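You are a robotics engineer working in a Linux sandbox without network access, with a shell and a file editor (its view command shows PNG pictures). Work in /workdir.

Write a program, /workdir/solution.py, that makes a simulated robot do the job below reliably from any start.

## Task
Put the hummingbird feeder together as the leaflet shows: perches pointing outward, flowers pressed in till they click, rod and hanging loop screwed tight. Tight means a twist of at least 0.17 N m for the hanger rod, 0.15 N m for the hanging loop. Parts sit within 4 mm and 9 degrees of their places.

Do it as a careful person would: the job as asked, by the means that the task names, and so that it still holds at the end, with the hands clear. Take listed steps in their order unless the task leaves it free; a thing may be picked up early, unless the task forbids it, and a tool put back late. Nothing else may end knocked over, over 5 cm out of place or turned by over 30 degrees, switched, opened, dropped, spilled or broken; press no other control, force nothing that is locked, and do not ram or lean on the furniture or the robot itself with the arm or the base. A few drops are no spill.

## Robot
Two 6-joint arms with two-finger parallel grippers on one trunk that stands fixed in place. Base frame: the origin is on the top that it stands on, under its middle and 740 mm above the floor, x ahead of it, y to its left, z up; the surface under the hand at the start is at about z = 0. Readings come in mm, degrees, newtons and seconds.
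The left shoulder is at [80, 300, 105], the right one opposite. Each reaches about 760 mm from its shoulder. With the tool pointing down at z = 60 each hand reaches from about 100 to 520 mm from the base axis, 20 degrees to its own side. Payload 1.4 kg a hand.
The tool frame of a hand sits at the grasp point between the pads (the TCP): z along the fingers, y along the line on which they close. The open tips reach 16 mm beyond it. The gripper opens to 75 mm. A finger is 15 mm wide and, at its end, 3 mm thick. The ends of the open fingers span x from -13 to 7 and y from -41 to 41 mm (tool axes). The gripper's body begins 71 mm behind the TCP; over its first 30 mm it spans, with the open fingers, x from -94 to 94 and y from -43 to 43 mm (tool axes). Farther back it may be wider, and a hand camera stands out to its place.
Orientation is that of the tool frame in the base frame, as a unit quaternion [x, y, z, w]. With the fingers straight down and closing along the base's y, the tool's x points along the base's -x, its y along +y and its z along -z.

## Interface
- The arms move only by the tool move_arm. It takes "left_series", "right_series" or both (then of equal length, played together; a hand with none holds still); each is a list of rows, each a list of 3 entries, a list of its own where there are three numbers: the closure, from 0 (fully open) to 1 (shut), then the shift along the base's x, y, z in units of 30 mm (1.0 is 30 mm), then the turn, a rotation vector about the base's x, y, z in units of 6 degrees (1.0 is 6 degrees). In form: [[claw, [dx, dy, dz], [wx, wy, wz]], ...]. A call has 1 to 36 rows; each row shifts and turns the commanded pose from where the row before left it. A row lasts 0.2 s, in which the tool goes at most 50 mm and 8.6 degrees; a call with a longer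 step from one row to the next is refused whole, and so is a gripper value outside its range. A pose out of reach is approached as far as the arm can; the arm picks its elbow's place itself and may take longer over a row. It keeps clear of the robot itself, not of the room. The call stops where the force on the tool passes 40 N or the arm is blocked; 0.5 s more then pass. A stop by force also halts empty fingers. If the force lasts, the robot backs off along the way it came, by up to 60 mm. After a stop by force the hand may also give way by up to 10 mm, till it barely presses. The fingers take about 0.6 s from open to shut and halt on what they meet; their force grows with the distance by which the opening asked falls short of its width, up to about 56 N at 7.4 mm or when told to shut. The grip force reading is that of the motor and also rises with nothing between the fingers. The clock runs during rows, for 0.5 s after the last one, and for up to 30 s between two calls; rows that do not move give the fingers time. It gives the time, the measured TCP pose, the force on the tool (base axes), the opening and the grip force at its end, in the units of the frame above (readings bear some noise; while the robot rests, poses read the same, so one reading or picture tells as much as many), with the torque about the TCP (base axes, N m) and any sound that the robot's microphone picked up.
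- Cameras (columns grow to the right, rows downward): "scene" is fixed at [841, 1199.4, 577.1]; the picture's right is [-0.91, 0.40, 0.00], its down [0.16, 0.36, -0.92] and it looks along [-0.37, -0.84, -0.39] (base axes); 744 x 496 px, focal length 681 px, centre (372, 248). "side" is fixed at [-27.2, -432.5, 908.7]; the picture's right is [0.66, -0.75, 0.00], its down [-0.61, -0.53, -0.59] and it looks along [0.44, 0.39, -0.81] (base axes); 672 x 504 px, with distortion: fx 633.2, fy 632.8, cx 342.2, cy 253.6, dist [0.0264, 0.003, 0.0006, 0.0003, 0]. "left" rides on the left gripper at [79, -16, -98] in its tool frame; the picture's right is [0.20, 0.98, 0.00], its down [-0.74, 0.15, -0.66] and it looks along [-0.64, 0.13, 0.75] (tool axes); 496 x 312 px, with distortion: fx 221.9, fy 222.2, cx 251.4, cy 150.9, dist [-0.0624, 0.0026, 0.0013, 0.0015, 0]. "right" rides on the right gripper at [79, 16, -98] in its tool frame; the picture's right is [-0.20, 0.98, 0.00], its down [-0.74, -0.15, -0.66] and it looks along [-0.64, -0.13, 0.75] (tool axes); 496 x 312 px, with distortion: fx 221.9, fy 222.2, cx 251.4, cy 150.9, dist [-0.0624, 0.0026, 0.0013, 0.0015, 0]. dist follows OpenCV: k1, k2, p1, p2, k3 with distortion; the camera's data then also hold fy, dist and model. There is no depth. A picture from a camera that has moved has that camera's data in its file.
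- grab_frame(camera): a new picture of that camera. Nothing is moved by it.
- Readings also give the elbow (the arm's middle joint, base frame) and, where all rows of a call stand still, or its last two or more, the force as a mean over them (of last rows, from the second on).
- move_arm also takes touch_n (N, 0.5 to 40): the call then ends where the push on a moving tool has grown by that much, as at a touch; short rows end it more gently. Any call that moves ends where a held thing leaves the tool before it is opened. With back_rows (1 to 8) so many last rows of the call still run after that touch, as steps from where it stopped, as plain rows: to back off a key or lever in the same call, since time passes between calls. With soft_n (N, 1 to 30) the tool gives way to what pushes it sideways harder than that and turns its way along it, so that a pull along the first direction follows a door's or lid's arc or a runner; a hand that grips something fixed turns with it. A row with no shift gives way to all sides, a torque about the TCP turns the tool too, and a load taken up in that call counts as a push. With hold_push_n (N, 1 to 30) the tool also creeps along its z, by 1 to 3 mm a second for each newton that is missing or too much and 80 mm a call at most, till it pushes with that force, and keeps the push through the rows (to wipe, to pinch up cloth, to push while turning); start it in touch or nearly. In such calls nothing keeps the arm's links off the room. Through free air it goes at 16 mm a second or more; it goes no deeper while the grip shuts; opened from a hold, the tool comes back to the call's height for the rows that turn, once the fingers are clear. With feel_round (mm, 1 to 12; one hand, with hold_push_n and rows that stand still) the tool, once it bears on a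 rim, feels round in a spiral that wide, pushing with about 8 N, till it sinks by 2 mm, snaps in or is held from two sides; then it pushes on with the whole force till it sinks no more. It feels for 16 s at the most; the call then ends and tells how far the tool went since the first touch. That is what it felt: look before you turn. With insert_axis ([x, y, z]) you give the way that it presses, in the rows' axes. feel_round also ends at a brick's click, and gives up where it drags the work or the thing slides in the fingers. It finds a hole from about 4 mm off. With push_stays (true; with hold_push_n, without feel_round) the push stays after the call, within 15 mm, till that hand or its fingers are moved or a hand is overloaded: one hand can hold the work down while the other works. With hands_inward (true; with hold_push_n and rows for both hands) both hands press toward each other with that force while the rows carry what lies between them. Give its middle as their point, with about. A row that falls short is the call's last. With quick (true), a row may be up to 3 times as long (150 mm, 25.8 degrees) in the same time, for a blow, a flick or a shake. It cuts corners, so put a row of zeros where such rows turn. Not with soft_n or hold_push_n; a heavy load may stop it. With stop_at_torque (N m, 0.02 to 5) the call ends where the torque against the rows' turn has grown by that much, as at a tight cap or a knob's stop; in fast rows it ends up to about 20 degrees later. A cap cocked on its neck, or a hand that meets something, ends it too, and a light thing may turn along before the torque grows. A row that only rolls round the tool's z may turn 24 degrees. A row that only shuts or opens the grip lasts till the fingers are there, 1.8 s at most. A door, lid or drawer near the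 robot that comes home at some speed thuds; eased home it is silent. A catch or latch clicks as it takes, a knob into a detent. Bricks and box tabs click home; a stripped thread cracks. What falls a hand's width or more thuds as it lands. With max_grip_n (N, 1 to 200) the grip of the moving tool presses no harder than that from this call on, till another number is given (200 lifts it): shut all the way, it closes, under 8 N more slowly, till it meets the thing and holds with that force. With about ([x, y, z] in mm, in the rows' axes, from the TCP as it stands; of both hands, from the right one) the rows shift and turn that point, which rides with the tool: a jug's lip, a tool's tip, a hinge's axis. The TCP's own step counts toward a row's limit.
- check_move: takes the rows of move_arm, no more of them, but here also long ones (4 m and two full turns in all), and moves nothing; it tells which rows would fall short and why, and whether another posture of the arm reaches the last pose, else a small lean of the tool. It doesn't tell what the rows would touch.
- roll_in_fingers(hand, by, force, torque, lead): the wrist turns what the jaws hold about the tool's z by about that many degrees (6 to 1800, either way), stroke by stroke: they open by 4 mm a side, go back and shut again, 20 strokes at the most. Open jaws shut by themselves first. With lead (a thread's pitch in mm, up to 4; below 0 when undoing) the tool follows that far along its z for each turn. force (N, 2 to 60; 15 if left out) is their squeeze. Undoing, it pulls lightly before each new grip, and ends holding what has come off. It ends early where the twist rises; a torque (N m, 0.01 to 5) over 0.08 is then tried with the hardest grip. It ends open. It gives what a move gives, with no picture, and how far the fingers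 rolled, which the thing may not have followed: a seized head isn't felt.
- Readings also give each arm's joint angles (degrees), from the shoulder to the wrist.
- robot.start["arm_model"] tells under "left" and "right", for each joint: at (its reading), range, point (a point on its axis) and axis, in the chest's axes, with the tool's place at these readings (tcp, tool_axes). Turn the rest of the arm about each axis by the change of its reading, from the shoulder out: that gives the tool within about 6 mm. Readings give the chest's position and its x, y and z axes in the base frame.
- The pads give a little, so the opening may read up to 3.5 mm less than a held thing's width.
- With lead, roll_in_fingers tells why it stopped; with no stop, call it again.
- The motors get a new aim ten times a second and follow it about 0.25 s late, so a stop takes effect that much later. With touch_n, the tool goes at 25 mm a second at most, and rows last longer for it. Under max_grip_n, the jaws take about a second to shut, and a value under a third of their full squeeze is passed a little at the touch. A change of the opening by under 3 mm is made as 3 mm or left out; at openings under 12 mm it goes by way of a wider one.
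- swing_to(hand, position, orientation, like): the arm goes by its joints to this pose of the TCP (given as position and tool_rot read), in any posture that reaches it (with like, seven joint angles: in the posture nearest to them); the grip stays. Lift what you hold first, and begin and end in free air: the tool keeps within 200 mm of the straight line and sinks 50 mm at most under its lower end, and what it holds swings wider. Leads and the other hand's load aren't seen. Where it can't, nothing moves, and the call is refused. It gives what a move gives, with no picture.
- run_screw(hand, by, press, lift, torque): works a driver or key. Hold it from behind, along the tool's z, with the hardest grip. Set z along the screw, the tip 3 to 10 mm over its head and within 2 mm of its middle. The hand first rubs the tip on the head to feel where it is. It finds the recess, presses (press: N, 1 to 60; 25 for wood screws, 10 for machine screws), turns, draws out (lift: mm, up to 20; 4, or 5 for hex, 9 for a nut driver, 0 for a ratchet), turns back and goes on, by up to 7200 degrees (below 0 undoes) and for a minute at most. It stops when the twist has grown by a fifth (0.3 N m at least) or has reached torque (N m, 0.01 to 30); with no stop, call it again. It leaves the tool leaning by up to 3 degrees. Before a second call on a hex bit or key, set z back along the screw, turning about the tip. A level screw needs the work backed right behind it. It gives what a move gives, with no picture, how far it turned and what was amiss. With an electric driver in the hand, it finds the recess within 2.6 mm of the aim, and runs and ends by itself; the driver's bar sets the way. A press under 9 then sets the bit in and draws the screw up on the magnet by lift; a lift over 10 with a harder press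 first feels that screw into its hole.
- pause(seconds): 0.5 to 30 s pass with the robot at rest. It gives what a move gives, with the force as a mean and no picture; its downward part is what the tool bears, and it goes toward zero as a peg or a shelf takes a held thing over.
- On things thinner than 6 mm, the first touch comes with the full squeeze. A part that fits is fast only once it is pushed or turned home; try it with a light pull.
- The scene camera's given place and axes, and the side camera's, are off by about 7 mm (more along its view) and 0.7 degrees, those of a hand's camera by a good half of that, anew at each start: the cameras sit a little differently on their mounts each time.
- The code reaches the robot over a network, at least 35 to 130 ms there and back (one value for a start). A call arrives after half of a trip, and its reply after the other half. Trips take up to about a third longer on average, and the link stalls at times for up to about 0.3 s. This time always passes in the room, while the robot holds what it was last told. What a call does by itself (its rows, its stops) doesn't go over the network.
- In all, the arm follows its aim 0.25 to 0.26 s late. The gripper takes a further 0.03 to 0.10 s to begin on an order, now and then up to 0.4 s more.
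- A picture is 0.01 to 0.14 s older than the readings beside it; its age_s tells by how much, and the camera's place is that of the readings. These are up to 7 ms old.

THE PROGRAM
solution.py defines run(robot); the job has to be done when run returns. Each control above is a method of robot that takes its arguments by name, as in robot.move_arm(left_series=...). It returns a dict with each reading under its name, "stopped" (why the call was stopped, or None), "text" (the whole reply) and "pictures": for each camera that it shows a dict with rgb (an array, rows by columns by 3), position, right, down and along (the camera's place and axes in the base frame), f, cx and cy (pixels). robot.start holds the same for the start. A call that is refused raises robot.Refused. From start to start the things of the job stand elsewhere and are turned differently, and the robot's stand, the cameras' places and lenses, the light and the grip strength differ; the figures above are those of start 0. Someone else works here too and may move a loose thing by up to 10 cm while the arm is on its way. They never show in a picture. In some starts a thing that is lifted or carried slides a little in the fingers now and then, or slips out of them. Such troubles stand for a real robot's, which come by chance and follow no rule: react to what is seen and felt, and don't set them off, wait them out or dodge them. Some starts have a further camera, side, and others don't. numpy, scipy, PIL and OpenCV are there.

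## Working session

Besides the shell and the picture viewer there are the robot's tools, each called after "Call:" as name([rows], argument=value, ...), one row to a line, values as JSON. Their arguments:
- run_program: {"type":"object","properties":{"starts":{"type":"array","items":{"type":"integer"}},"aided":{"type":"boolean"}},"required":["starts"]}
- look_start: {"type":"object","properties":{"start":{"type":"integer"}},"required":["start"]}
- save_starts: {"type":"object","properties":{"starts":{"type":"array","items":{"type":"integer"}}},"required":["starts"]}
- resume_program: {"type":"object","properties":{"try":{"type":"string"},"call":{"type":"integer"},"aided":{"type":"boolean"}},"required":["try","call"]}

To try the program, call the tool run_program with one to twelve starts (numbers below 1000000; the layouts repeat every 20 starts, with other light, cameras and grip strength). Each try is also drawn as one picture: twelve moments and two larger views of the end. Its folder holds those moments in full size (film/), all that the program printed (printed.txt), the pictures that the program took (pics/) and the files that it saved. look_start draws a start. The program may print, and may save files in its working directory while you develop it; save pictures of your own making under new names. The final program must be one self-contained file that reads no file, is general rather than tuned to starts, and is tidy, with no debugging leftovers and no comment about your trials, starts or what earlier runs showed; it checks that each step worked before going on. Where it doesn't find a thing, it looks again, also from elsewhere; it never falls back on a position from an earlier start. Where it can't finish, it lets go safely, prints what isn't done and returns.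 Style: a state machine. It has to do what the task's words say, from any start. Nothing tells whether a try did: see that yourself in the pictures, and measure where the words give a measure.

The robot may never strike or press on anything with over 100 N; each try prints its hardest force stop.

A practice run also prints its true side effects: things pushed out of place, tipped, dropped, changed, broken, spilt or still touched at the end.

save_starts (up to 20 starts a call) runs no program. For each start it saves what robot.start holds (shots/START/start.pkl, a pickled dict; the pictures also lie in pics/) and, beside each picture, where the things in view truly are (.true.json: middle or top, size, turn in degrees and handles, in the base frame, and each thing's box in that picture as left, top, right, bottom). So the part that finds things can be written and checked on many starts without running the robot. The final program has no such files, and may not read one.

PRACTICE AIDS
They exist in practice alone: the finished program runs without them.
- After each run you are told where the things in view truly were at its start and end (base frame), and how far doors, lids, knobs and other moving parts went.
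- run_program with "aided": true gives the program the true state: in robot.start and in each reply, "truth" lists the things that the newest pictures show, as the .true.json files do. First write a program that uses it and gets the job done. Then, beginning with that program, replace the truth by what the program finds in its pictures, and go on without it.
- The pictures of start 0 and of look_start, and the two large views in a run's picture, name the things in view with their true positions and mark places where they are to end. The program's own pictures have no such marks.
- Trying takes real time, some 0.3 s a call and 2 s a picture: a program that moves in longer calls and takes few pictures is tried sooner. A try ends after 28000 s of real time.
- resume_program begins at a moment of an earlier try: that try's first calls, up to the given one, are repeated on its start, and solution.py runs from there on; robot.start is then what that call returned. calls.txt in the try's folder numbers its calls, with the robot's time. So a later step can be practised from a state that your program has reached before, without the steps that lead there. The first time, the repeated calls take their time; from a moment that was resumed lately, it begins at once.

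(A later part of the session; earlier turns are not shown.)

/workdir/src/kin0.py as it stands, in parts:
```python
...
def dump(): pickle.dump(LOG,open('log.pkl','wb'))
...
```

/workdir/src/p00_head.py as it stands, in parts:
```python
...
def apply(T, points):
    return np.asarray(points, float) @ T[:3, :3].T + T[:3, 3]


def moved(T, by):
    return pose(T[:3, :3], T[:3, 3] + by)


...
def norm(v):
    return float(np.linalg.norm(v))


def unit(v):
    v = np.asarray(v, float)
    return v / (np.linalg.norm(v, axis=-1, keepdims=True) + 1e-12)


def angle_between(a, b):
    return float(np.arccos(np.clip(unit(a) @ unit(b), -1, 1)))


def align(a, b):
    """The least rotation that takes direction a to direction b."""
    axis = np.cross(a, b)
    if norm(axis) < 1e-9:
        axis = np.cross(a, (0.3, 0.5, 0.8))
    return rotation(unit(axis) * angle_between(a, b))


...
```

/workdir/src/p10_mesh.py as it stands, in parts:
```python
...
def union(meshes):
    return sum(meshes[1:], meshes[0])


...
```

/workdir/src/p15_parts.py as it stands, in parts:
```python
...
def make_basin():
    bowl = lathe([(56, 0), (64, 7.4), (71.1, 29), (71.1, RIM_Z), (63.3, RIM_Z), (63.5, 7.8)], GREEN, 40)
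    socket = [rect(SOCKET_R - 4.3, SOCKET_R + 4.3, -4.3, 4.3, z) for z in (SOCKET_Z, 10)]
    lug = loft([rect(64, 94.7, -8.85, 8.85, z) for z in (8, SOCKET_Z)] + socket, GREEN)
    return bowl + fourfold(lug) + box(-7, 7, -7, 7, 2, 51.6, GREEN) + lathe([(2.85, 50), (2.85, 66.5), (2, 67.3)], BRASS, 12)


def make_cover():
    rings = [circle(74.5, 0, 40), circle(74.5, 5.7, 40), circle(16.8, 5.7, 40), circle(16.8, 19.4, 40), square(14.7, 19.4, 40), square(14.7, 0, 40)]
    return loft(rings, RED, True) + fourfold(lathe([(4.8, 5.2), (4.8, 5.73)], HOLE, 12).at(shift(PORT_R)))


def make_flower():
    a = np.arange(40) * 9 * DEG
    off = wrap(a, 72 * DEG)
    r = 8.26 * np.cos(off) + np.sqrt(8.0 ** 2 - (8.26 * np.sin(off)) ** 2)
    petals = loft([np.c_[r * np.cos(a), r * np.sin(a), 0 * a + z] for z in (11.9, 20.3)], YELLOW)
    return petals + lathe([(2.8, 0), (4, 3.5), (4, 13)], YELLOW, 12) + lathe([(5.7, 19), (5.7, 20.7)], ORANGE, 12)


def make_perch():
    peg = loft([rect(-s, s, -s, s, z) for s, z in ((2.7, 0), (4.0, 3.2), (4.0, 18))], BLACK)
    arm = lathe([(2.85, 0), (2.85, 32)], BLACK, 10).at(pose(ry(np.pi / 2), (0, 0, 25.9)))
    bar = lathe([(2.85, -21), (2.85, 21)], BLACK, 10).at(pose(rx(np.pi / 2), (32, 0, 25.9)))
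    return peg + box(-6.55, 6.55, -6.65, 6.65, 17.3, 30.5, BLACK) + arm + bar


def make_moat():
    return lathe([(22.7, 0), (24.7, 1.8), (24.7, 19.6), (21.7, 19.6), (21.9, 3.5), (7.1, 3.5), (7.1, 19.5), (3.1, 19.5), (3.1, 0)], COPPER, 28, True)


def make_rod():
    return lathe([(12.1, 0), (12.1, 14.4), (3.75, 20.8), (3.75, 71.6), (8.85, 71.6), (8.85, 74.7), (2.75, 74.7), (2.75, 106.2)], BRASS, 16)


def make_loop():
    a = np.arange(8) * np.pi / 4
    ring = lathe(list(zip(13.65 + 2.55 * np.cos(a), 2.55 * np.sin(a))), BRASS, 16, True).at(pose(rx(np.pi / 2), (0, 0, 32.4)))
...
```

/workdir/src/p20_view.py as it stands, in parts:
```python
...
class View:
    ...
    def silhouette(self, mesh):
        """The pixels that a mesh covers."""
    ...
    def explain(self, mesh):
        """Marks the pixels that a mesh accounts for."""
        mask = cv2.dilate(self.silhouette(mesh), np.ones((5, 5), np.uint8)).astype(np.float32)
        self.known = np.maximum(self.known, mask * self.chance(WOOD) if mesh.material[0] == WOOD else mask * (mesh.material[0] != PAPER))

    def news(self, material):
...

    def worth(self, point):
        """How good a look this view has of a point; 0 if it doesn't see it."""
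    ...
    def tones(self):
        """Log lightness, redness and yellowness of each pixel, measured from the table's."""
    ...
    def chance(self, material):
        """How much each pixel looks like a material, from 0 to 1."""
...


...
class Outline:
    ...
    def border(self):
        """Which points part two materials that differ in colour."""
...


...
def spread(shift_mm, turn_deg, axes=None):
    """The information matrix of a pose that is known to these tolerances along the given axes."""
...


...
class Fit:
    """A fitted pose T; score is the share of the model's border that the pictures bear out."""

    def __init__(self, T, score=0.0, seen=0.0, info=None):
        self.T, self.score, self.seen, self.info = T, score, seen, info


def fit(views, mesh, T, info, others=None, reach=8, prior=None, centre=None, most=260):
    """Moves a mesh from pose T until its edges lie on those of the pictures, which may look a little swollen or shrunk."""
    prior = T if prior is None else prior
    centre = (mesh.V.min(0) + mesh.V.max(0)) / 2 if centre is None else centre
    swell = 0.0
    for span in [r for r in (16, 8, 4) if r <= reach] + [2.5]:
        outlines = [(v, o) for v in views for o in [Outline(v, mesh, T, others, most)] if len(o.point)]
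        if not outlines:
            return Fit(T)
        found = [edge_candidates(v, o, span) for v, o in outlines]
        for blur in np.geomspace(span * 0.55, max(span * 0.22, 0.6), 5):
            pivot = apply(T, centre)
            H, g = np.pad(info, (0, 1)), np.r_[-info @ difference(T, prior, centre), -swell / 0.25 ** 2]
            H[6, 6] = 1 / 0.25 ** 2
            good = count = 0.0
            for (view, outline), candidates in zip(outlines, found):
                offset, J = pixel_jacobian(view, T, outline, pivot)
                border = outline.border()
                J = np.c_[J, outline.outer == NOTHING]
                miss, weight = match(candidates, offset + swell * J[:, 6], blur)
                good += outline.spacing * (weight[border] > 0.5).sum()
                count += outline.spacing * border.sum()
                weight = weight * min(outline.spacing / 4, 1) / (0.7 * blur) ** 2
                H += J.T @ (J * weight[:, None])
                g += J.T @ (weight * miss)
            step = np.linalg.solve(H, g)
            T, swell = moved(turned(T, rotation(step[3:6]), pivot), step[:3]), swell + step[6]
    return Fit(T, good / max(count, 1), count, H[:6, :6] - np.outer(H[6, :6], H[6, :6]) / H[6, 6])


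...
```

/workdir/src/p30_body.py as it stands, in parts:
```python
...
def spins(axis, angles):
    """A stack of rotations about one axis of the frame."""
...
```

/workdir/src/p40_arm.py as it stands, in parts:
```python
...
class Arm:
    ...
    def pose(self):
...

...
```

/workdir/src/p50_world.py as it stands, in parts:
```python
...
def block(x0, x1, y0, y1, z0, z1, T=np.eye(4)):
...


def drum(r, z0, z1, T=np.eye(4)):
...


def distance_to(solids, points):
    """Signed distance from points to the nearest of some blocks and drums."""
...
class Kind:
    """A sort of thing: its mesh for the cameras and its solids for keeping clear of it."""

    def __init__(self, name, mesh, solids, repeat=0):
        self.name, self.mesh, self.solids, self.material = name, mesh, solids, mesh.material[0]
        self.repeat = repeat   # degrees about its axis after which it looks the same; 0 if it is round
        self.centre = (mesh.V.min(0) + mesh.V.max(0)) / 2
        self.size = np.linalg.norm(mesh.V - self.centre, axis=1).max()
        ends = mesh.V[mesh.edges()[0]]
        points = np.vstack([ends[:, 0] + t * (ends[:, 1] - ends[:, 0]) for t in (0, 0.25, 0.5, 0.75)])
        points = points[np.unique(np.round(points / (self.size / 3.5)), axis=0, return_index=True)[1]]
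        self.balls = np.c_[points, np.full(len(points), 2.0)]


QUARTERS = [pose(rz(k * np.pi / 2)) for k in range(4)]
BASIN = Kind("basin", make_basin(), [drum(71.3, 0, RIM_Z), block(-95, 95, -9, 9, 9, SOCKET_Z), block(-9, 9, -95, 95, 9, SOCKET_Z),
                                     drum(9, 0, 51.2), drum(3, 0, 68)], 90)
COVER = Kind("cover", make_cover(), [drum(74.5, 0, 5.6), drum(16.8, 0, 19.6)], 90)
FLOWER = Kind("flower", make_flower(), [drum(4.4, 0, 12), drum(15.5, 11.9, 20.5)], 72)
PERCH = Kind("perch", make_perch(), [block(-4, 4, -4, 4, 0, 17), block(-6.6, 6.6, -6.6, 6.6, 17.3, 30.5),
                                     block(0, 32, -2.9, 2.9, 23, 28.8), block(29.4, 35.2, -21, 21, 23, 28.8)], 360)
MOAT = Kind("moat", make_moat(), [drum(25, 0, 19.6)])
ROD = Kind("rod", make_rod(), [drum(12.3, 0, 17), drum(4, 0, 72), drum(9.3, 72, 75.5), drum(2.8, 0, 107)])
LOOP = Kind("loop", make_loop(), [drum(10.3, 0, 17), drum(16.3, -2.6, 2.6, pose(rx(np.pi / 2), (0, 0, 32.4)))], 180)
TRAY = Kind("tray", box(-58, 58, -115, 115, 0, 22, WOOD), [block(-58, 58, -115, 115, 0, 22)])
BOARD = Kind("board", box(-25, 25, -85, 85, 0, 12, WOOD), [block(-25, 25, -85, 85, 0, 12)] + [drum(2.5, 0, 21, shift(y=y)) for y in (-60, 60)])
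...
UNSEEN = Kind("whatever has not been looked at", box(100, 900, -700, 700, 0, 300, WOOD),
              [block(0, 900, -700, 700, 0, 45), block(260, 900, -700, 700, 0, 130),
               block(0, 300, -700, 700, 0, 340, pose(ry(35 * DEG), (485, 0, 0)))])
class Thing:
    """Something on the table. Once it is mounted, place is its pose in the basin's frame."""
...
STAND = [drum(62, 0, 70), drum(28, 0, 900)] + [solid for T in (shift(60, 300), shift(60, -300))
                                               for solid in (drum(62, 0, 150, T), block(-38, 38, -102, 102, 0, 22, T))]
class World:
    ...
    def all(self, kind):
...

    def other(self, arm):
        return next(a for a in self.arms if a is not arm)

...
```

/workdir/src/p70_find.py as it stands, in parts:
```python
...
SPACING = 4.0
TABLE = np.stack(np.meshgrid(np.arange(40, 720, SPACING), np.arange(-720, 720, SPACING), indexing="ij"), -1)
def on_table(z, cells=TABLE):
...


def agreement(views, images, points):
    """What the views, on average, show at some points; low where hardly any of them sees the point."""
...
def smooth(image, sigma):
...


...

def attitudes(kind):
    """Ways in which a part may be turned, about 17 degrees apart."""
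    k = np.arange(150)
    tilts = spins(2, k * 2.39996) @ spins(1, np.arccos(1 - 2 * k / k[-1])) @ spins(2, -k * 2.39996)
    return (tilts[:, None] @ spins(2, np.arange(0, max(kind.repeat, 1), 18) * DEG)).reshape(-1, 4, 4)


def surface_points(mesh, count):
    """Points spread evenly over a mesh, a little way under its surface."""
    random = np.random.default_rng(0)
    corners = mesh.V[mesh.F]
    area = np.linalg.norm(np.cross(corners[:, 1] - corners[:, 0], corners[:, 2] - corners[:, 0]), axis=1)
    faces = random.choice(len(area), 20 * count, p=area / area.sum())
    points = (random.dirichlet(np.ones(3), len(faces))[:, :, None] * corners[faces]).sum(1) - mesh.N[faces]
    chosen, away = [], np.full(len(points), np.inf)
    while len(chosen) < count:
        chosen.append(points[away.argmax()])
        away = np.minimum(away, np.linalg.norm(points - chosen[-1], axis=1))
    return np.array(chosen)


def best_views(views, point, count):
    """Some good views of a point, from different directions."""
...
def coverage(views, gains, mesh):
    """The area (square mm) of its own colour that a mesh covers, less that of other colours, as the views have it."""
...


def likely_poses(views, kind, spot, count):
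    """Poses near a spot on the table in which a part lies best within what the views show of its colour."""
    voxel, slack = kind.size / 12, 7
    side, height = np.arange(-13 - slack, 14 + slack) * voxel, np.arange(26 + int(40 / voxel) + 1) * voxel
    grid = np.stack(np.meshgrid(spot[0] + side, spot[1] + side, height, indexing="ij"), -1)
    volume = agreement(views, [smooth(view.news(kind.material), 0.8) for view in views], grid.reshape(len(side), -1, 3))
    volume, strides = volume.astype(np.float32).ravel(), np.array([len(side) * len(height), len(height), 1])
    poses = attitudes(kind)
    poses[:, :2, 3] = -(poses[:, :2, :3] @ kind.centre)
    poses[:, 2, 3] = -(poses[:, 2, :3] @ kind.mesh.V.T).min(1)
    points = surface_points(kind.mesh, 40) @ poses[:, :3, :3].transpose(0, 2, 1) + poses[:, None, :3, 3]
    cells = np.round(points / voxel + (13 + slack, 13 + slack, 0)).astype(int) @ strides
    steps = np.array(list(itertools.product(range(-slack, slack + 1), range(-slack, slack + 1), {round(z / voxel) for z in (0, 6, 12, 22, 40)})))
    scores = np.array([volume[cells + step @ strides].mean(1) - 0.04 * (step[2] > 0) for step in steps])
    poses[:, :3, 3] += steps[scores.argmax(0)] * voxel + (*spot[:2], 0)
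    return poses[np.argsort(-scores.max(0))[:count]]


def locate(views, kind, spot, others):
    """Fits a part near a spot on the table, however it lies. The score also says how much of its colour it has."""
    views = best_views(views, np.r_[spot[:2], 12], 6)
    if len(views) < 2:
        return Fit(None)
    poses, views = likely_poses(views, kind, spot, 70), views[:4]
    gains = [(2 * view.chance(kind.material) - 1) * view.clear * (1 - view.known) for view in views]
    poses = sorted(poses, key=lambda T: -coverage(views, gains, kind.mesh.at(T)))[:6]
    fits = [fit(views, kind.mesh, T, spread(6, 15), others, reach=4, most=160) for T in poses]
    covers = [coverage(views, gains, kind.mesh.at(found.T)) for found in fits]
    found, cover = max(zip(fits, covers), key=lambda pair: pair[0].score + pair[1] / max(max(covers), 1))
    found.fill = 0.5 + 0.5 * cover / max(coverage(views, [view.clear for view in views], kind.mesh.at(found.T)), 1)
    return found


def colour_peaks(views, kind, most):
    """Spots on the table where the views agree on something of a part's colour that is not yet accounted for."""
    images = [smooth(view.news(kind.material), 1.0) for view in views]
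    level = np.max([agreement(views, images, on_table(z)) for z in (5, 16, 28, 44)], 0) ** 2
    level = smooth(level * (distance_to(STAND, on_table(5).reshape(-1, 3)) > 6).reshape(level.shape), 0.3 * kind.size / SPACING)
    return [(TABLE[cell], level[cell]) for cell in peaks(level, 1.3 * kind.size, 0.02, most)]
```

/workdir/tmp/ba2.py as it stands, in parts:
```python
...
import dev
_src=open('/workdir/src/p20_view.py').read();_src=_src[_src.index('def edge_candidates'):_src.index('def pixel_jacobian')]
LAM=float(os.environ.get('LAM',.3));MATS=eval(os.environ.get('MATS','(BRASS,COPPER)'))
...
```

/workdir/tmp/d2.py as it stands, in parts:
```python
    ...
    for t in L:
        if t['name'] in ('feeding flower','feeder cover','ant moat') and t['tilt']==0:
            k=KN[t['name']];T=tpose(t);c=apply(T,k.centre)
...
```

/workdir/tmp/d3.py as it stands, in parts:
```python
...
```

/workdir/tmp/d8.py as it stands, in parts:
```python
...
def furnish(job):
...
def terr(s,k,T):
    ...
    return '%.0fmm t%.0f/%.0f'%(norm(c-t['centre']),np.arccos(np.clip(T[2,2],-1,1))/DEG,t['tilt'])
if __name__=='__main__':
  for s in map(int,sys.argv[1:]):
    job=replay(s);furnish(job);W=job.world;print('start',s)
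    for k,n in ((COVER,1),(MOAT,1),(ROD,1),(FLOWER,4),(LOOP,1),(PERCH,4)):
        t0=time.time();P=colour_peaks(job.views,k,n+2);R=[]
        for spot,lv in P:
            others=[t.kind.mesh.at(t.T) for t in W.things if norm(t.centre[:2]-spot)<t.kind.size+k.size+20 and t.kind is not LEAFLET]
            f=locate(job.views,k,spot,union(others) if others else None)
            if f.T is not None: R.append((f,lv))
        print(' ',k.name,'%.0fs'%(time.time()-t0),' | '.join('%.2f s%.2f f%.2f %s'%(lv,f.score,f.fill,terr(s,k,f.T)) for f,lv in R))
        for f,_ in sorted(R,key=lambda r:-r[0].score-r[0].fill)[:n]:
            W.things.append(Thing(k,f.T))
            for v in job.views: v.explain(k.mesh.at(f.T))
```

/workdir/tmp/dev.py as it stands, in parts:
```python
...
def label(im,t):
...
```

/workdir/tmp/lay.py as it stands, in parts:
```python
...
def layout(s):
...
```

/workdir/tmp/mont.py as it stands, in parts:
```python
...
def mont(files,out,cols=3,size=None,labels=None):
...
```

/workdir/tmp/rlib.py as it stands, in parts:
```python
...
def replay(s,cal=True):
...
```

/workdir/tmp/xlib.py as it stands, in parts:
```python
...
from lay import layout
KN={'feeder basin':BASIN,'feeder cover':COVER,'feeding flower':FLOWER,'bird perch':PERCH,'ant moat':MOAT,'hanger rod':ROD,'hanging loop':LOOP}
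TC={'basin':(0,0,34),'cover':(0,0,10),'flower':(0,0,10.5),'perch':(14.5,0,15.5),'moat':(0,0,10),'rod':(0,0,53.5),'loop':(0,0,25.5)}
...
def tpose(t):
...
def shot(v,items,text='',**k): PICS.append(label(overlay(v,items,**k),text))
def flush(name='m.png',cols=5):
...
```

```bash
cd /workdir; python - <<'E'
s=open('src/p20_view.py').read()
s=s.replace('''mask * self.chance(WOOD) if mesh.material[0] == WOOD else mask * (mesh.material[0] != PAPER))''','''mask * self.chance(WOOD) if mesh.material[0] == WOOD else mask)''')
s=s.replace('''    """A fitted pose T; score is the share of the model's border that the pictures bear out."""

    def __init__(self, T, score=0.0, seen=0.0, info=None):
        self.T, self.score, self.seen, self.info = T, score, seen, info
''','''    """A fitted pose T, with the shares of the model's border (score) and inner edges (detail) that the pictures bear out."""

    def __init__(self, T, score=0.0, detail=0.0, seen=0.0, info=None):
        self.T, self.score, self.detail, self.seen, self.info = T, score, detail, seen, info
''')
s=s.replace('''            good = count = 0.0
''','''            good, count = np.zeros(2), np.zeros(2)
''').replace('''                good += outline.spacing * (weight[border] > 0.5).sum()
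                count += outline.spacing * border.sum()
''','''                inner = outline.outer == outline.inner
                inner |= np.isin(outline.inner, (HOLE, ORANGE)) | np.isin(outline.outer, (HOLE, ORANGE))
                good += outline.spacing * np.array([(weight[border] > 0.5).sum(), weight[inner].sum()])
                count += outline.spacing * np.array([border.sum(), inner.sum()])
''').replace("return Fit(T, good / max(count, 1), count, H","return Fit(T, *good / np.maximum(count, 1), count[0], H")
open('src/p20_view.py','w').write(s)
s=open('src/p70_find.py').read()
s=s.replace('''np.arange(0, max(kind.repeat, 1), 18) * DEG''','''np.arange(0, kind.repeat if kind.repeat > 90 else 1, 18) * DEG''')
a=s.index('def locate(');b=s.index('def colour_peaks')
s=s[:a]+'''def distinct(kind, poses, count):
    """The first few of some poses that differ clearly in how the part lies."""
    chosen = []
    for T in poses:
        if all((gap(T, other)[1] if kind.repeat > 90 else angle_between(T[:3, 2], other[:3, 2]) / DEG) > 28 for other in chosen):
            chosen.append(T)
        if len(chosen) == count:
            break
    return chosen


def locate(views, kind, spot, others):
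    """Fits a part near a spot on the table, however it lies, and rates the result."""
    views = best_views(views, np.r_[spot[:2], 12], 6)
    if len(views) < 2:
        return Fit(None)
    poses, views = likely_poses(views, kind, spot, 150), views[:4]
    gains = [(2 * view.chance(kind.material) - 1) * view.clear * (1 - view.known) for view in views]
    poses = distinct(kind, sorted(poses, key=lambda T: -coverage(views, gains, kind.mesh.at(T))), 6)
    fits = [fit(views, kind.mesh, T, spread(6, 15), others, reach=4, most=160) for T in poses]
    most = max([coverage(views, gains, kind.mesh.at(found.T)) for found in fits] + [1])

    def merit(found):
        mesh = kind.mesh.at(found.T)
        sunk, afloat = max(-mesh.V[:, 2].min() - 2, 0), max(mesh.V[:, 2].min() - 2, 0)
        return found.score + found.detail + coverage(views, gains, mesh) / most - 0.1 * sunk - min(0.05 * afloat, 0.3 if others is None else 0.1)

    found = max(fits, key=merit)
    if kind.repeat <= 90:
        middle = apply(found.T, kind.centre)
        level = [pose(R, middle - R @ kind.centre) for R in (np.eye(3), rx(np.pi))]
        level = [moved(T, (0, 0, max(kind.mesh.at(found.T).V[:, 2].min(), 0) * raised - kind.mesh.at(T).V[:, 2].min())) for T in level for raised in (0, 1)]
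        found = max([found] + [fit(views, kind.mesh, T, spread(6, 6), others, reach=8, most=160) for T in level], key=merit)
        found = max([found] + [fit(views, kind.mesh, found.T @ pose(rz(turn * DEG)), spread(3, (5, 5, 15)), others, reach=4, most=160)
                               for turn in range(0, kind.repeat, 18)], key=merit)
    mesh = kind.mesh.at(found.T)
    found.fill = 0.5 + 0.5 * coverage(views, gains, mesh) / max(coverage(views, [view.clear for view in views], mesh), 1)
    return found


'''+s[b:]
open('src/p70_find.py','w').write(s)
s=open('tmp/d8.py').read()
s=s.replace("((COVER,1),(MOAT,1),(ROD,1),(FLOWER,4)","((COVER,1),(FLOWER,4),(MOAT,1),(ROD,1)").replace("'%.2f s%.2f f%.2f %s'%(lv,f.score,f.fill,","'%.2f s%.2f d%.2f f%.2f %s'%(lv,f.score,f.detail,f.fill,").replace("n+2","n+1+(n>1)")
open('tmp/d8.py','w').write(s)
E
cd tmp; python d8.py 0 12 > a.txt & python d8.py 13 17 > b.txt; wait; cat a.txt b.txt
```

```text
start 0
  cover 5s 0.80 s0.96 d0.60 f0.88 2mm t0/0 | 0.16 s0.31 d0.06 f0.52 56mm t63/0
  flower 9s 0.76 s0.88 d0.49 f0.80 2mm t178/180 | 0.62 s0.90 d0.52 f0.69 2mm t1/0 | 0.55 s0.95 d0.58 f0.69 1mm t1/0 | 0.54 s0.92 d0.60 f0.68 1mm t1/0 | 0.36 s0.93 d0.52 f0.80 2mm t178/180 | 0.32 s0.89 d0.50 f0.67 1mm t0/0
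  moat 4s 0.76 s0.91 d0.49 f0.75 1mm t16/15 | 0.40 s0.93 d0.51 f0.81 1mm t162/15
  rod 3s 0.47 s0.27 d0.18 f0.62 505mm t79/0 | 0.28 s0.11 d0.19 f0.52 76mm t95/0
  loop 4s 0.59 s0.87 d0.28 f0.69 1mm t101/101 | 0.55 s0.41 d0.28 f0.79 99mm t2/101
  perch 5s 0.62 s0.84 d0.40 f0.84 2mm t37/37 | 0.51 s0.90 d0.33 f0.82 2mm t37/37 | 0.49 s0.92 d0.44 f0.80 2mm t38/37 | 0.45 s0.79 d0.41 f0.70 3mm t37/37 | 0.19 s0.11 d0.06 f0.60 889mm t32/37
start 12
  cover 7s 0.81 s0.85 d0.51 f0.84 2mm t0/0 | 0.19 s0.04 d0.10 f0.64 28mm t2/0
  flower 7s 0.72 s0.77 d0.44 f0.70 1mm t2/0 | 0.65 s0.74 d0.40 f0.71 1mm t3/0 | 0.62 s0.77 d0.50 f0.75 1mm t1/0 | 0.46 s0.78 d0.46 f0.71 1mm t1/0 | 0.46 s0.88 d0.39 f0.64 2mm t49/47 | 0.43 s0.76 d0.40 f0.70 1mm t3/0
  moat 4s 0.87 s0.86 d0.51 f0.87 2mm t177/0 | 0.29 s0.94 d0.57 f0.81 2mm t179/0
  rod 3s 0.46 s0.39 d0.18 f0.63 574mm t61/0 | 0.20 s0.89 d0.36 f0.73 1mm t0/0
  loop 3s 0.82 s0.41 d0.24 f0.83 694mm t52/103 | 0.32 s0.63 d0.22 f0.67 1mm t107/103
  perch 6s 0.58 s0.93 d0.44 f0.81 1mm t75/75 | 0.50 s0.96 d0.45 f0.68 3mm t38/37 | 0.41 s1.00 d0.37 f0.75 1mm t37/37
start 13
  cover 6s 0.80 s0.93 d0.53 f0.79 2mm t0/0 | 0.21 s0.06 d0.11 f0.66 30mm t2/0
  flower 8s 0.67 s0.86 d0.55 f0.73 1mm t2/0 | 0.59 s0.84 d0.51 f0.75 1mm t1/0 | 0.59 s0.77 d0.47 f0.73 1mm t2/0 | 0.44 s0.79 d0.41 f0.78 1mm t42/42 | 0.34 s0.74 d0.48 f0.65 2mm t3/0 | 0.27 s0.85 d0.54 f0.71 1mm t3/0
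  moat 4s 0.83 s0.96 d0.55 f0.83 3mm t178/0 | 0.57 s0.96 d0.54 f0.83 3mm t179/0
  rod 3s 0.30 s0.27 d0.23 f0.63 644mm t88/0 | 0.24 s0.20 d0.11 f0.51 85mm t88/0
  loop 4s 0.50 s0.72 d0.21 f0.61 1mm t101/101 | 0.50 s0.48 d0.22 f0.79 100mm t25/101
  perch 5s 0.54 s0.93 d0.35 f0.82 1mm t37/37 | 0.50 s0.85 d0.31 f0.84 1mm t38/37 | 0.44 s0.88 d0.33 f0.73 1mm t38/37 | 0.40 s0.77 d0.35 f0.71 2mm t36/37 | 0.19 s0.07 d0.18 f0.62 344mm t60/37
start 17
  cover 8s 0.84 s0.93 d0.59 f0.90 2mm t0/0 | 0.22 s0.07 d0.08 f0.66 36mm t3/0
  flower 6s 0.73 s0.81 d0.48 f0.75 1mm t2/0 | 0.70 s0.71 d0.41 f0.71 3mm t3/0 | 0.64 s0.61 d0.31 f0.70 4mm t42/42 | 0.59 s0.70 d0.38 f0.70 3mm t1/0 | 0.52 s0.72 d0.41 f0.71 3mm t3/0 | 0.29 s0.71 d0.40 f0.72 3mm t2/0
  moat 3s 0.80 s0.91 d0.42 f0.76 1mm t176/0 | 0.44 s0.32 d0.23 f0.62 6mm t174/0
  rod 3s 0.43 s0.30 d0.22 f0.78 600mm t98/0 | 0.27 s0.23 d0.22 f0.73 590mm t83/0
  loop 3s 0.50 s0.28 d0.15 f0.70 180mm t117/101 | 0.41 s0.71 d0.15 f0.54 2mm t101/101
  perch 7s 0.44 s0.86 d0.21 f0.69 4mm t37/37 | 0.43 s0.81 d0.26 f0.69 2mm t23/24 | 0.42 s0.80 d0.26 f0.66 1mm t37/37 | 0.41 s0.76 d0.23 f0.60 4mm t37/37 | 0.38 s0.03 d0.39 f0.94 302mm t33/24 | 0.25 s0.28 d0.03 f0.55 852mm t167/37
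```

```bash
cd /workdir/tmp; cat > d9.py <<'E'
from d8 import *
from d3 import ortho
ims=[]
for s in (0,17,12):
    job=replay(s);furnish(job);W=job.world
    for t in layout(s):
        if t['name'] in ('feeding flower','feeder cover','ant moat'):
            for v in job.views: v.explain(KN[t['name']].mesh.at(tpose(t)))
    for m in (BRASS,BLACK):
        images=[smooth(v.news(m),1.) for v in job.views]
        lv=np.max([agreement(job.views,images,on_table(z)) for z in (5,16,28,44)],0)
        ims.append(label(cv2.cvtColor(cv2.resize((lv[::-1,::-1]*255).astype(np.uint8),None,fx=2,fy=2),cv2.COLOR_GRAY2BGR),'%d %d'%(s,m)))
    tray=W.all(TRAY)[0];out={}
    for v in job.views:
        if v.worth(tray.centre)>.3:
            side=cv2.erode((v.silhouette(TRAY.mesh.at(tray.T))-v.silhouette(box(-58,58,-115,115,21.9,22,WOOD).at(tray.T))==1).astype(np.uint8),np.ones((3,3)))*v.clear>0
            out.setdefault('side',[]).append(np.dstack(v.tones())[side])
        for t in layout(s):
            if t['name'] in('hanger rod','hanging loop','feeding flower','ant moat') and v.worth(np.array(t['centre']))>.4:
                m=cv2.erode(v.silhouette(KN[t['name']].mesh.at(tpose(t))),np.ones((3,3)))*v.clear>0
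                out.setdefault(t['name'],[]).append(np.dstack(v.tones())[m])
    for k,x in out.items():
        x=np.vstack(x);print(s,k,len(x),*[np.percentile(x[:,i],[10,50,90]).round(2) for i in range(3)])
mont(ims,'m.png',2)
E
python d9.py
```

```text
0 feeding flower 10921 [-0.38 -0.03  0.12] [0.11 0.14 0.28] [0.62 0.87 1.12]
0 hanger rod 2690 [-0.72 -0.47  0.09] [0.13 0.22 0.3 ] [0.44 0.64 0.83]
0 hanging loop 1843 [-0.8  -0.43 -0.06] [0.13 0.18 0.24] [0.36 0.56 0.73]
0 ant moat 975 [-0.89 -0.65 -0.12] [0.34 0.55 0.77] [0.22 0.36 0.62]
0 side 2881 [-0.51 -0.33 -0.18] [0.07 0.09 0.1 ] [0.14 0.17 0.19]
17 feeding flower 4284 [-0.42 -0.06  0.13] [-0.02  0.1   0.2 ] [0.54 0.82 1.12]
17 side 7980 [-0.78 -0.41 -0.07] [0.06 0.09 0.11] [0.13 0.18 0.22]
17 ant moat 1221 [-1.33 -0.78 -0.17] [0.23 0.47 0.86] [0.17 0.37 0.68]
17 hanging loop 505 [-0.47 -0.13  0.04] [0.06 0.13 0.22] [0.32 0.48 0.66]
17 hanger rod 2004 [-0.66 -0.37  0.08] [0.07 0.2  0.31] [0.34 0.6  0.83]
12 ant moat 3223 [-1.35 -0.82 -0.37] [0.35 0.56 0.89] [0.22 0.42 0.75]
12 hanger rod 2349 [-0.71 -0.51 -0.01] [0.1  0.22 0.3 ] [0.33 0.64 0.84]
12 hanging loop 789 [-0.69 -0.32  0.07] [0.08 0.17 0.27] [0.3  0.5  0.76]
12 side 3720 [-0.65 -0.44 -0.26] [0.07 0.09 0.1 ] [0.13 0.18 0.2 ]
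12 feeding flower 5974 [-0.52 -0.14  0.05] [0.08 0.14 0.23] [0.23 0.96 1.19]
```

View /workdir/tmp/m.png

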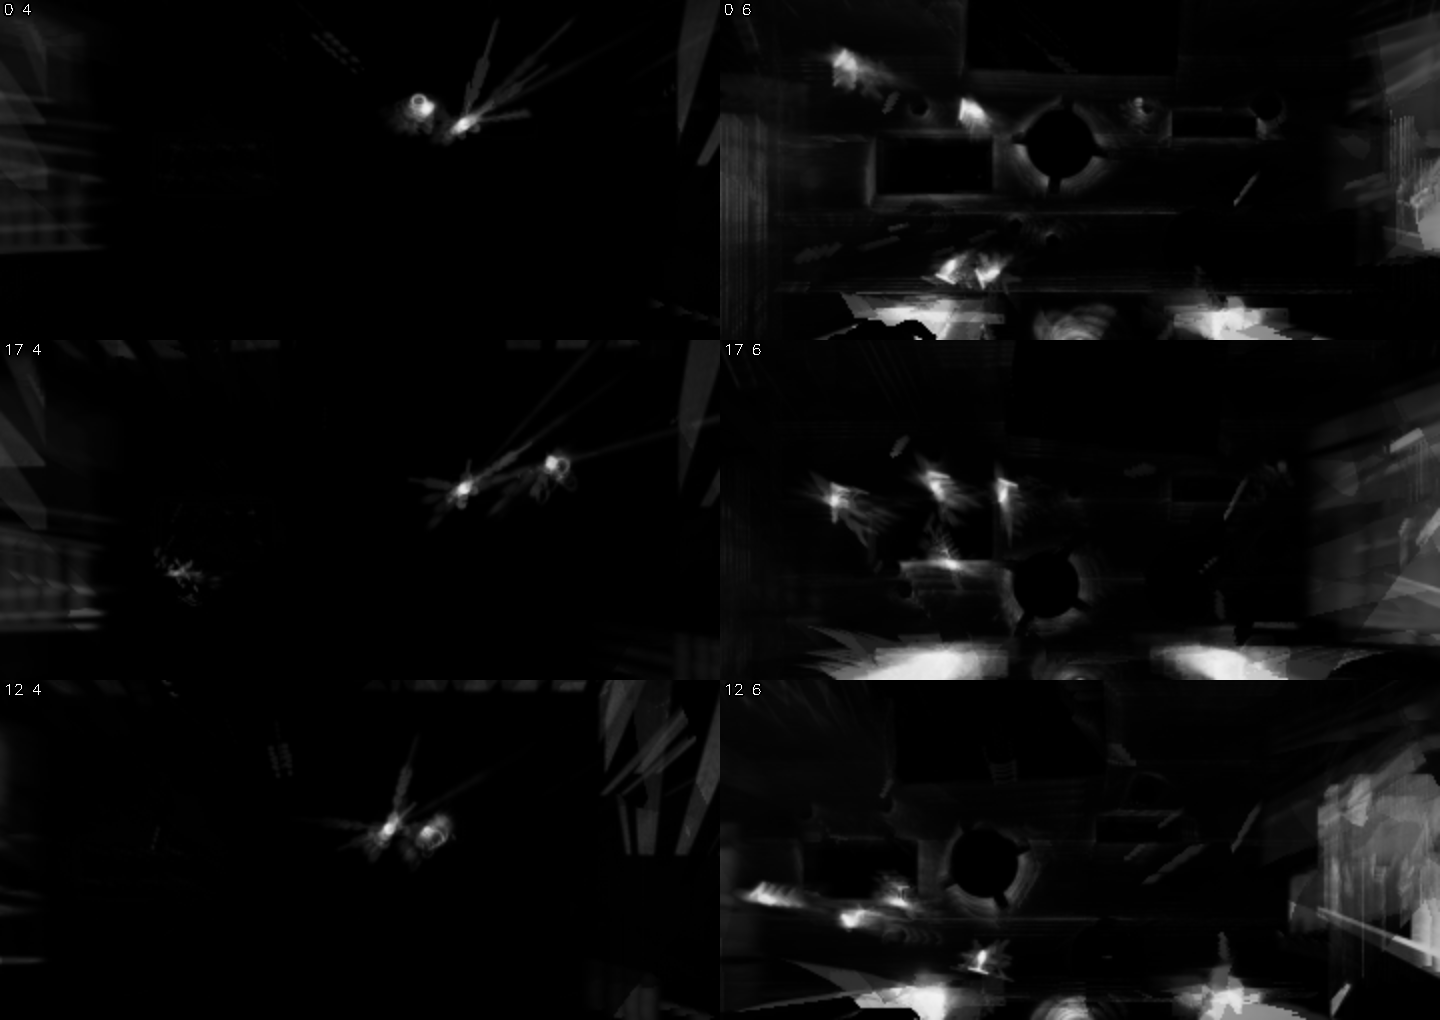

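```bash
cd /workdir; python - <<'E'
s=open('src/p20_view.py').read()
s=s.replace('''with the shares of the model's border (score) and inner edges (detail) that the pictures bear out."""''','''with how well the pictures bear out the model's border (score, a share) and inner edges (detail)."""''')
s=s.replace('''            good, count = np.zeros(2), np.zeros(2)
''','''            good, count = np.zeros(2), 0.0
''').replace('''weight[inner].sum()])
                count += outline.spacing * np.array([border.sum(), inner.sum()])
''','''(weight[inner] - 0.2).sum()])
                count += outline.spacing * border.sum()
''').replace("*good / np.maximum(count, 1), count[0], H","*good / max(count, 1), count, H")
open('src/p20_view.py','w').write(s)
s=open('src/p70_find.py').read()
s=s.replace("return found.score + found.detail + coverage(views, gains, mesh) / most - 0.1 * sunk - min(0.05 * afloat, 0.3 if others is None else 0.1)",
"rest = 0.1 * sunk + min(0.05 * afloat, 0.3 if others is None else 0.1) + 0.1 * (kind.repeat <= 90 and found.T[2, 2] < -0.5)\n        return found.score + 2 * found.detail + coverage(views, gains, mesh) / most - rest")
s=s[:s.index('def colour_peaks')]+'''def colour_map(views, kind):
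    """How much the views agree, at each cell of the table, on a small thing of a part's colour that is not yet accounted for."""
    images = [smooth(view.news(kind.material), 1.0) for view in views]
    level = np.max([agreement(views, images, on_table(z)) for z in (5, 16, 28, 44)], 0) ** 2
    level = smooth(level, (20 if kind is COVER else 5) / SPACING) - smooth(level, 1.5 * kind.size / SPACING)
    return level * (distance_to(STAND, on_table(5).reshape(-1, 3)) > 2).reshape(level.shape)


def find_parts(world, views, kind, count, within=True):
    """Adds up to so many parts of a kind to the world, from those cells of the table that are within the search."""
    level, doubtful, added = colour_map(views, kind) * within, [], []
    for _ in range(count + 4):
        if level.max() < 0.03 or len(added) == count:
            break
        spot = TABLE[np.unravel_index(level.argmax(), level.shape)]
        found = locate(views, kind, spot, world.meshes_near(spot, kind.size + 20))
        within = within & (np.linalg.norm(TABLE - spot, axis=-1) > 0.6 * kind.size)
        if found.score > 0.66 and found.fill > 0.5:
            added.append(world.add(kind, found.T, views))
            level = colour_map(views, kind)
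        elif found.score > 0.48 and found.fill > 0.45:
            doubtful.append(found)
        level = level * within
    for found in sorted(doubtful, key=lambda found: -found.score):
        if len(added) < count and all(norm(apply(found.T, kind.centre) - thing.centre) > 18 for thing in world.things):
            added.append(world.add(kind, found.T, views))
    return added
'''
open('src/p70_find.py','w').write(s)
s=open('src/p50_world.py').read()
s=s.replace('''    def other(self, arm):''','''    def add(self, kind, T, views):
        self.things.append(Thing(kind, T))
        for view in views:
            view.explain(kind.mesh.at(T))
        return self.things[-1]

    def meshes_near(self, spot, radius, but=()):
        """The things that may hide something near a spot, as one mesh."""
        meshes = [thing.kind.mesh.at(thing.T) for thing in self.things if thing not in but and thing.kind is not UNSEEN
                  and distance_to(thing.kind.solids, apply(inv(thing.T), [(*spot[:2], 10)]))[0] < radius]
        return union(meshes) if meshes else None

    def other(self, arm):''')
open('src/p50_world.py','w').write(s)
s=open('tmp/d8.py').read()
s=s[:s.index("if __name__")]+'''if __name__=='__main__':
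  _loc=locate;LOG=[]
  import dev
  def locate(*a):
    f=_loc(*a);LOG.append(f);return f
  dev.locate=locate
  for s in map(int,sys.argv[1:]):
    job=replay(s);furnish(job);W=job.world;t0=time.time();bad=[];low=[];tries=0
    for k,n in ((COVER,1),(FLOWER,4),(MOAT,1),(ROD,1),(LOOP,1),(PERCH,4)):
        LOG.clear();R=find_parts(W,job.views,k,n);tries+=len(LOG)-n
        L=[t for t in layout(s) if KN.get(t['name']) is k];ok=True
        for t in L:
            r=min(R,key=lambda r:norm(apply(r.T,TC[k.name])-t['centre'])) if R else None
            if r is None or norm(apply(r.T,TC[k.name])-t['centre'])>5.5 or abs(np.arccos(np.clip(r.T[2,2],-1,1))/DEG-t['tilt'])>8: ok=False
        if not ok: bad.append(k.name+': '+' | '.join('s%.2f d%.2f f%.2f %s'%(f.score,f.detail,f.fill,terr(s,k,f.T)) for f in LOG if f.T is not None))
        low+=[(f.score,k.name) for f in LOG if any(f.T is r.T for r in R)]
    pickle.dump([(t.kind.name,t.T) for t in W.things],open(f'world{s}.pkl','wb'))
    print(s,'%.0fs'%(time.time()-t0),'extra',tries,'low %.2f %s'%min(low),*['\\n    '+b for b in bad],flush=True)
'''
open('tmp/d8.py','w').write(s)
E
cd tmp; python d8.py 0 1 2 3 4 5 6 7 8 9 > a.txt & python d8.py 10 11 12 13 14 15 16 17 18 19 > b.txt; wait; cat a.txt b.txt
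```

```text
0 56s extra 1 low 0.81 perch
1 55s extra 1 low 0.80 rod
2 50s extra 4 low 0.74 flower 
    loop: s0.33 d0.01 f0.64 26mm t63/101 | s0.35 d-0.01 f0.65 24mm t61/101 | s0.35 d-0.02 f0.63 32mm t95/101 | s0.34 d-0.02 f0.57 31mm t103/101 | s0.40 d0.03 f0.62 22mm t64/101
3 52s extra 1 low 0.73 flower
4 54s extra 4 low 0.66 flower 
    loop: s0.45 d-0.05 f0.50 19mm t49/101 | s0.33 d-0.01 f0.50 15mm t60/101 | s0.31 d-0.03 f0.53 24mm t29/101 | s0.28 d-0.04 f0.48 33mm t87/101 | s0.42 d-0.05 f0.50 18mm t50/101 
    perch: s0.98 d0.01 f0.78 1mm t37/37 | s0.98 d0.02 f0.70 1mm t37/37 | s0.71 d-0.00 f0.58 6mm t38/37 | s0.95 d0.02 f0.65 2mm t38/37
5 46s extra 0 low 0.75 flower
6 56s extra 0 low 0.68 loop
7 52s extra 1 low 0.73 perch
8 51s extra 8 low 0.53 loop
9 51s extra 3 low 0.68 loop
10 55s extra 0 low 0.71 loop
11 55s extra 0 low 0.72 perch
12 49s extra 2 low 0.67 loop
13 52s extra 1 low 0.72 loop
14 55s extra 0 low 0.76 loop
15 49s extra 5 low 0.65 flower
16 57s extra 0 low 0.71 flower
17 57s extra 8 low 0.57 loop 
    loop: s0.56 d0.00 f0.58 25mm t18/101 | s0.57 d0.01 f0.58 25mm t20/101 | s0.44 d-0.00 f0.58 26mm t20/101 | s0.43 d-0.02 f0.54 31mm t30/101 | s0.45 d0.01 f0.60 26mm t21/101
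18 49s extra 0 low 0.78 perch
19 50s extra 3 low 0.67 flower
```

```bash
cd /workdir; python - <<'E'
s=open('src/p50_world.py').read()
s=s.replace('''solids, repeat=0):''','''solids, repeat=0, rests=()):''').replace('''0 if it is round
''','''0 if it is round
        self.rests = [unit(up) for up in rests]   # what points up in the ways it lies by itself; the handiest first
''')
a=s.index('BASIN = Kind');b=s.index('TRAY = Kind')
s=s[:a]+'''BASIN = Kind("basin", make_basin(), [drum(71.3, 0, RIM_Z), block(-95, 95, -9, 9, 9, SOCKET_Z), block(-9, 9, -95, 95, 9, SOCKET_Z),
                                     drum(9, 0, 51.6), drum(3, 0, 68)], 90, [UP])
COVER = Kind("cover", make_cover(), [drum(74.5, 0, 5.7), drum(16.8, 0, 19.4)], 90, [UP, -UP])
FLOWER = Kind("flower", make_flower(), [drum(4, 0, 12), drum(15.5, 11.9, 20.5)], 72, [UP, -UP, (0.67, 0, 0.74)])
PERCH = Kind("perch", make_perch(), [block(-4, 4, -4, 4, 0, 17), block(-6.6, 6.6, -6.6, 6.6, 17.3, 30.5), block(0, 32, -2.9, 2.9, 23, 28.8),
                                     block(29.1, 34.9, -21, 21, 23, 28.8)], 360, [(-0.61, 0, 0.79), (0.36, 0.93, 0), (0.36, -0.93, 0), (0.09, 0, -1)])
MOAT = Kind("moat", make_moat(), [drum(24.7, 0, 19.6)], 0, [UP, -UP])
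ROD = Kind("rod", make_rod(), [drum(12.1, 0, 17), drum(3.8, 0, 72), drum(8.9, 71.6, 74.7), drum(2.8, 0, 106.2)], 0, [UP, (1, 0, -0.05)])
LOOP = Kind("loop", make_loop(), [drum(9.9, 0, 17), drum(16.2, -2.6, 2.6, pose(rx(np.pi / 2), (0, 0, 32.4)))], 180, [(0.1, 0.97, -0.2), UP])
'''+s[b:]
open('src/p50_world.py','w').write(s)
s=open('src/p70_find.py').read()
a=s.index('def attitudes(');b=s.index('def surface_points')
s=s[:a]+'''def attitudes(kind):
    """Groups of ways in which a part may be turned: any way at all, and then round each of its rests."""
    k, turns = np.arange(150), spins(2, np.arange(0, 360, 18) * DEG)
    tilts = spins(2, k * 2.39996) @ spins(1, np.arccos(1 - 2 * k / k[-1])) @ spins(2, -k * 2.39996)
    return [(tilts[:, None] @ turns[:kind.repeat // 18 if kind.repeat > 90 else 1]).reshape(-1, 4, 4)] + [
        turns[:20 if abs(up[2]) < 1 or kind.repeat > 90 else 1] @ pose(align(up, UP)) for up in kind.rests]


'''+s[b:]
s=s.replace('def likely_poses(views, kind, spot, count):','def likely_poses(views, kind, spot):').replace('''    """Poses near a spot on the table in which a part lies best within what the views show of its colour."""''','''    """For each group of attitudes, poses near a spot in which a part lies within what the views show of its colour."""''')
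s=s.replace('''    poses = attitudes(kind)
''','''    groups = attitudes(kind)
    poses = np.vstack(groups)
''').replace('''    return poses[np.argsort(-scores.max(0))[:count]]''','''    ends = np.cumsum([len(group) for group in groups])
    return [group[np.argsort(-score)[:100]] for group, score in zip(np.split(poses, ends[:-1]), np.split(scores.max(0), ends[:-1]))]''')
s=s.replace('''    poses, views = likely_poses(views, kind, spot, 150), views[:4]''','''    groups, views = likely_poses(views, kind, spot), views[:4]''')
s=s.replace('''    poses = distinct(kind, sorted(poses, key=lambda T: -coverage(views, gains, kind.mesh.at(T))), 6)
    fits = [fit(views, kind.mesh, T, spread(6, 15), others, reach=4, most=160) for T in poses]
''','''    poses = [T for group in groups for T in distinct(kind, sorted(group, key=lambda T: -coverage(views, gains, kind.mesh.at(T))),
                                                      4 if group is groups[0] else 2)]
    fits = [fit(views, kind.mesh, T, spread(6, 12), others, reach=4, most=160) for T in poses]
''')
a=s.index('''    if kind.repeat <= 90:
        middle''');b=s.index('''    mesh = kind.mesh.at(found.T)
    found.fill''')
s=s[:a]+'''    turns = range(0, kind.repeat, 18) if 0 < kind.repeat <= 90 else [0]
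    found = max([found] + [fit(views, kind.mesh, found.T @ pose(rz(turn * DEG)), spread(4, 10), others, reach=4, most=160) for turn in turns], key=merit)
'''+s[b:]
open('src/p70_find.py','w').write(s)
E
cd tmp; python d8.py 0 1 2 3 4 5 6 7 8 9 > a.txt & python d8.py 10 11 12 13 14 15 16 17 18 19 > b.txt; wait; cat a.txt b.txt
```

```text
Still running in the background as job /tmp/bash_jobs.1000/20c6cc720db4 (pid 5049).
```

```bash
cat /tmp/bash_jobs.1000/20c6cc720db4/stdout /tmp/bash_jobs.1000/20c6cc720db4/stderr; cd /workdir
```

```text
0 51s extra 1 low 0.80 perch
1 59s extra 1 low 0.83 flower
2 57s extra 1 low 0.71 loop
3 54s extra 1 low 0.74 flower
4 55s extra 5 low 0.66 flower 
    loop: s0.42 d-0.05 f0.50 18mm t50/101 | s0.33 d-0.01 f0.50 15mm t60/101 | s0.36 d-0.03 f0.54 22mm t36/101 | s0.28 d-0.04 f0.48 33mm t88/101 | s0.43 d-0.06 f0.50 19mm t49/101 
    perch: s0.98 d0.01 f0.78 1mm t37/37 | s0.99 d0.02 f0.70 1mm t37/37 | s0.71 d-0.00 f0.58 6mm t38/37 | s0.95 d0.02 f0.65 2mm t38/37
5 51s extra 0 low 0.75 flower
6 55s extra 0 low 0.70 loop
7 49s extra 1 low 0.73 perch
8 51s extra 8 low 0.55 loop
9 59s extra 3 low 0.67 loop
10 49s extra 0 low 0.71 loop
11 57s extra 0 low 0.72 perch
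12 57s extra 2 low 0.68 loop
13 53s extra 0 low 0.73 loop
14 49s extra 0 low 0.76 loop
15 53s extra 2 low 0.67 loop
16 54s extra 0 low 0.70 flower
17 54s extra 8 low 0.57 loop 
    loop: s0.57 d0.00 f0.58 25mm t18/101 | s0.56 d0.01 f0.58 25mm t20/101 | s0.47 d-0.01 f0.58 25mm t21/101 | s0.42 d-0.02 f0.54 31mm t29/101 | s0.46 d0.01 f0.61 27mm t22/101
18 49s extra 0 low 0.78 perch
19 59s extra 2 low 0.67 flower
```

```bash
cd /workdir/tmp; cat > d10.py <<'E'
from d8 import *
KS={k.name:k for k in list(KN.values())+[TRAY,BOARD,LEAFLET]}
def world(s,job=None,skip=()):
    job=job or replay(s);W=job.world;W.things=[]
    for n,T in pickle.load(open(f'/workdir/tmp/world{s}.pkl','rb')):
        if KS[n] not in skip: W.add(KS[n],T,job.views)
    job.basin=W.things[0];return job
if __name__=='__main__':
  for s in (4,17,8):
    job=world(s,skip=[LOOP]);t=[t for t in layout(s) if 'loop' in t['name']][0];c=np.array(t['centre']);vs=best_views(job.views,c,4)
    T=tpose(t);f=fit(vs,LOOP.mesh,T,spread(6,12),reach=8);print(s,f.score,f.detail,terr(s,LOOP,f.T),f.T[2,:3],[int(norm(v.T[:3,3]-c)) for v in vs])
    for v in vs:
        shot(v,[(LOOP.mesh,f.T)],s,size=190,half=26)
        w=copy.copy(v);w.rgb=np.dstack([v.chance(BRASS),v.known,v.chance(BRASS)])*255;shot(w,[(LOOP.mesh,f.T)],s,size=190,half=26,gam=1)
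  flush('m.png',8)
E
python d10.py
```

```text
4 0.46507666098807493 0.005996551000438961 1mm t101/101 [ 0.16  0.97 -0.2 ] [366, 416, 520, 599]
17 0.6287051482059283 -0.012549838307062168 1mm t101/101 [ 0.12  0.98 -0.19] [342, 353, 468, 547]
8 0.5198675496688742 -0.009766767139794347 1mm t103/101 [ 0.09  0.97 -0.22] [365, 639, 725]
```

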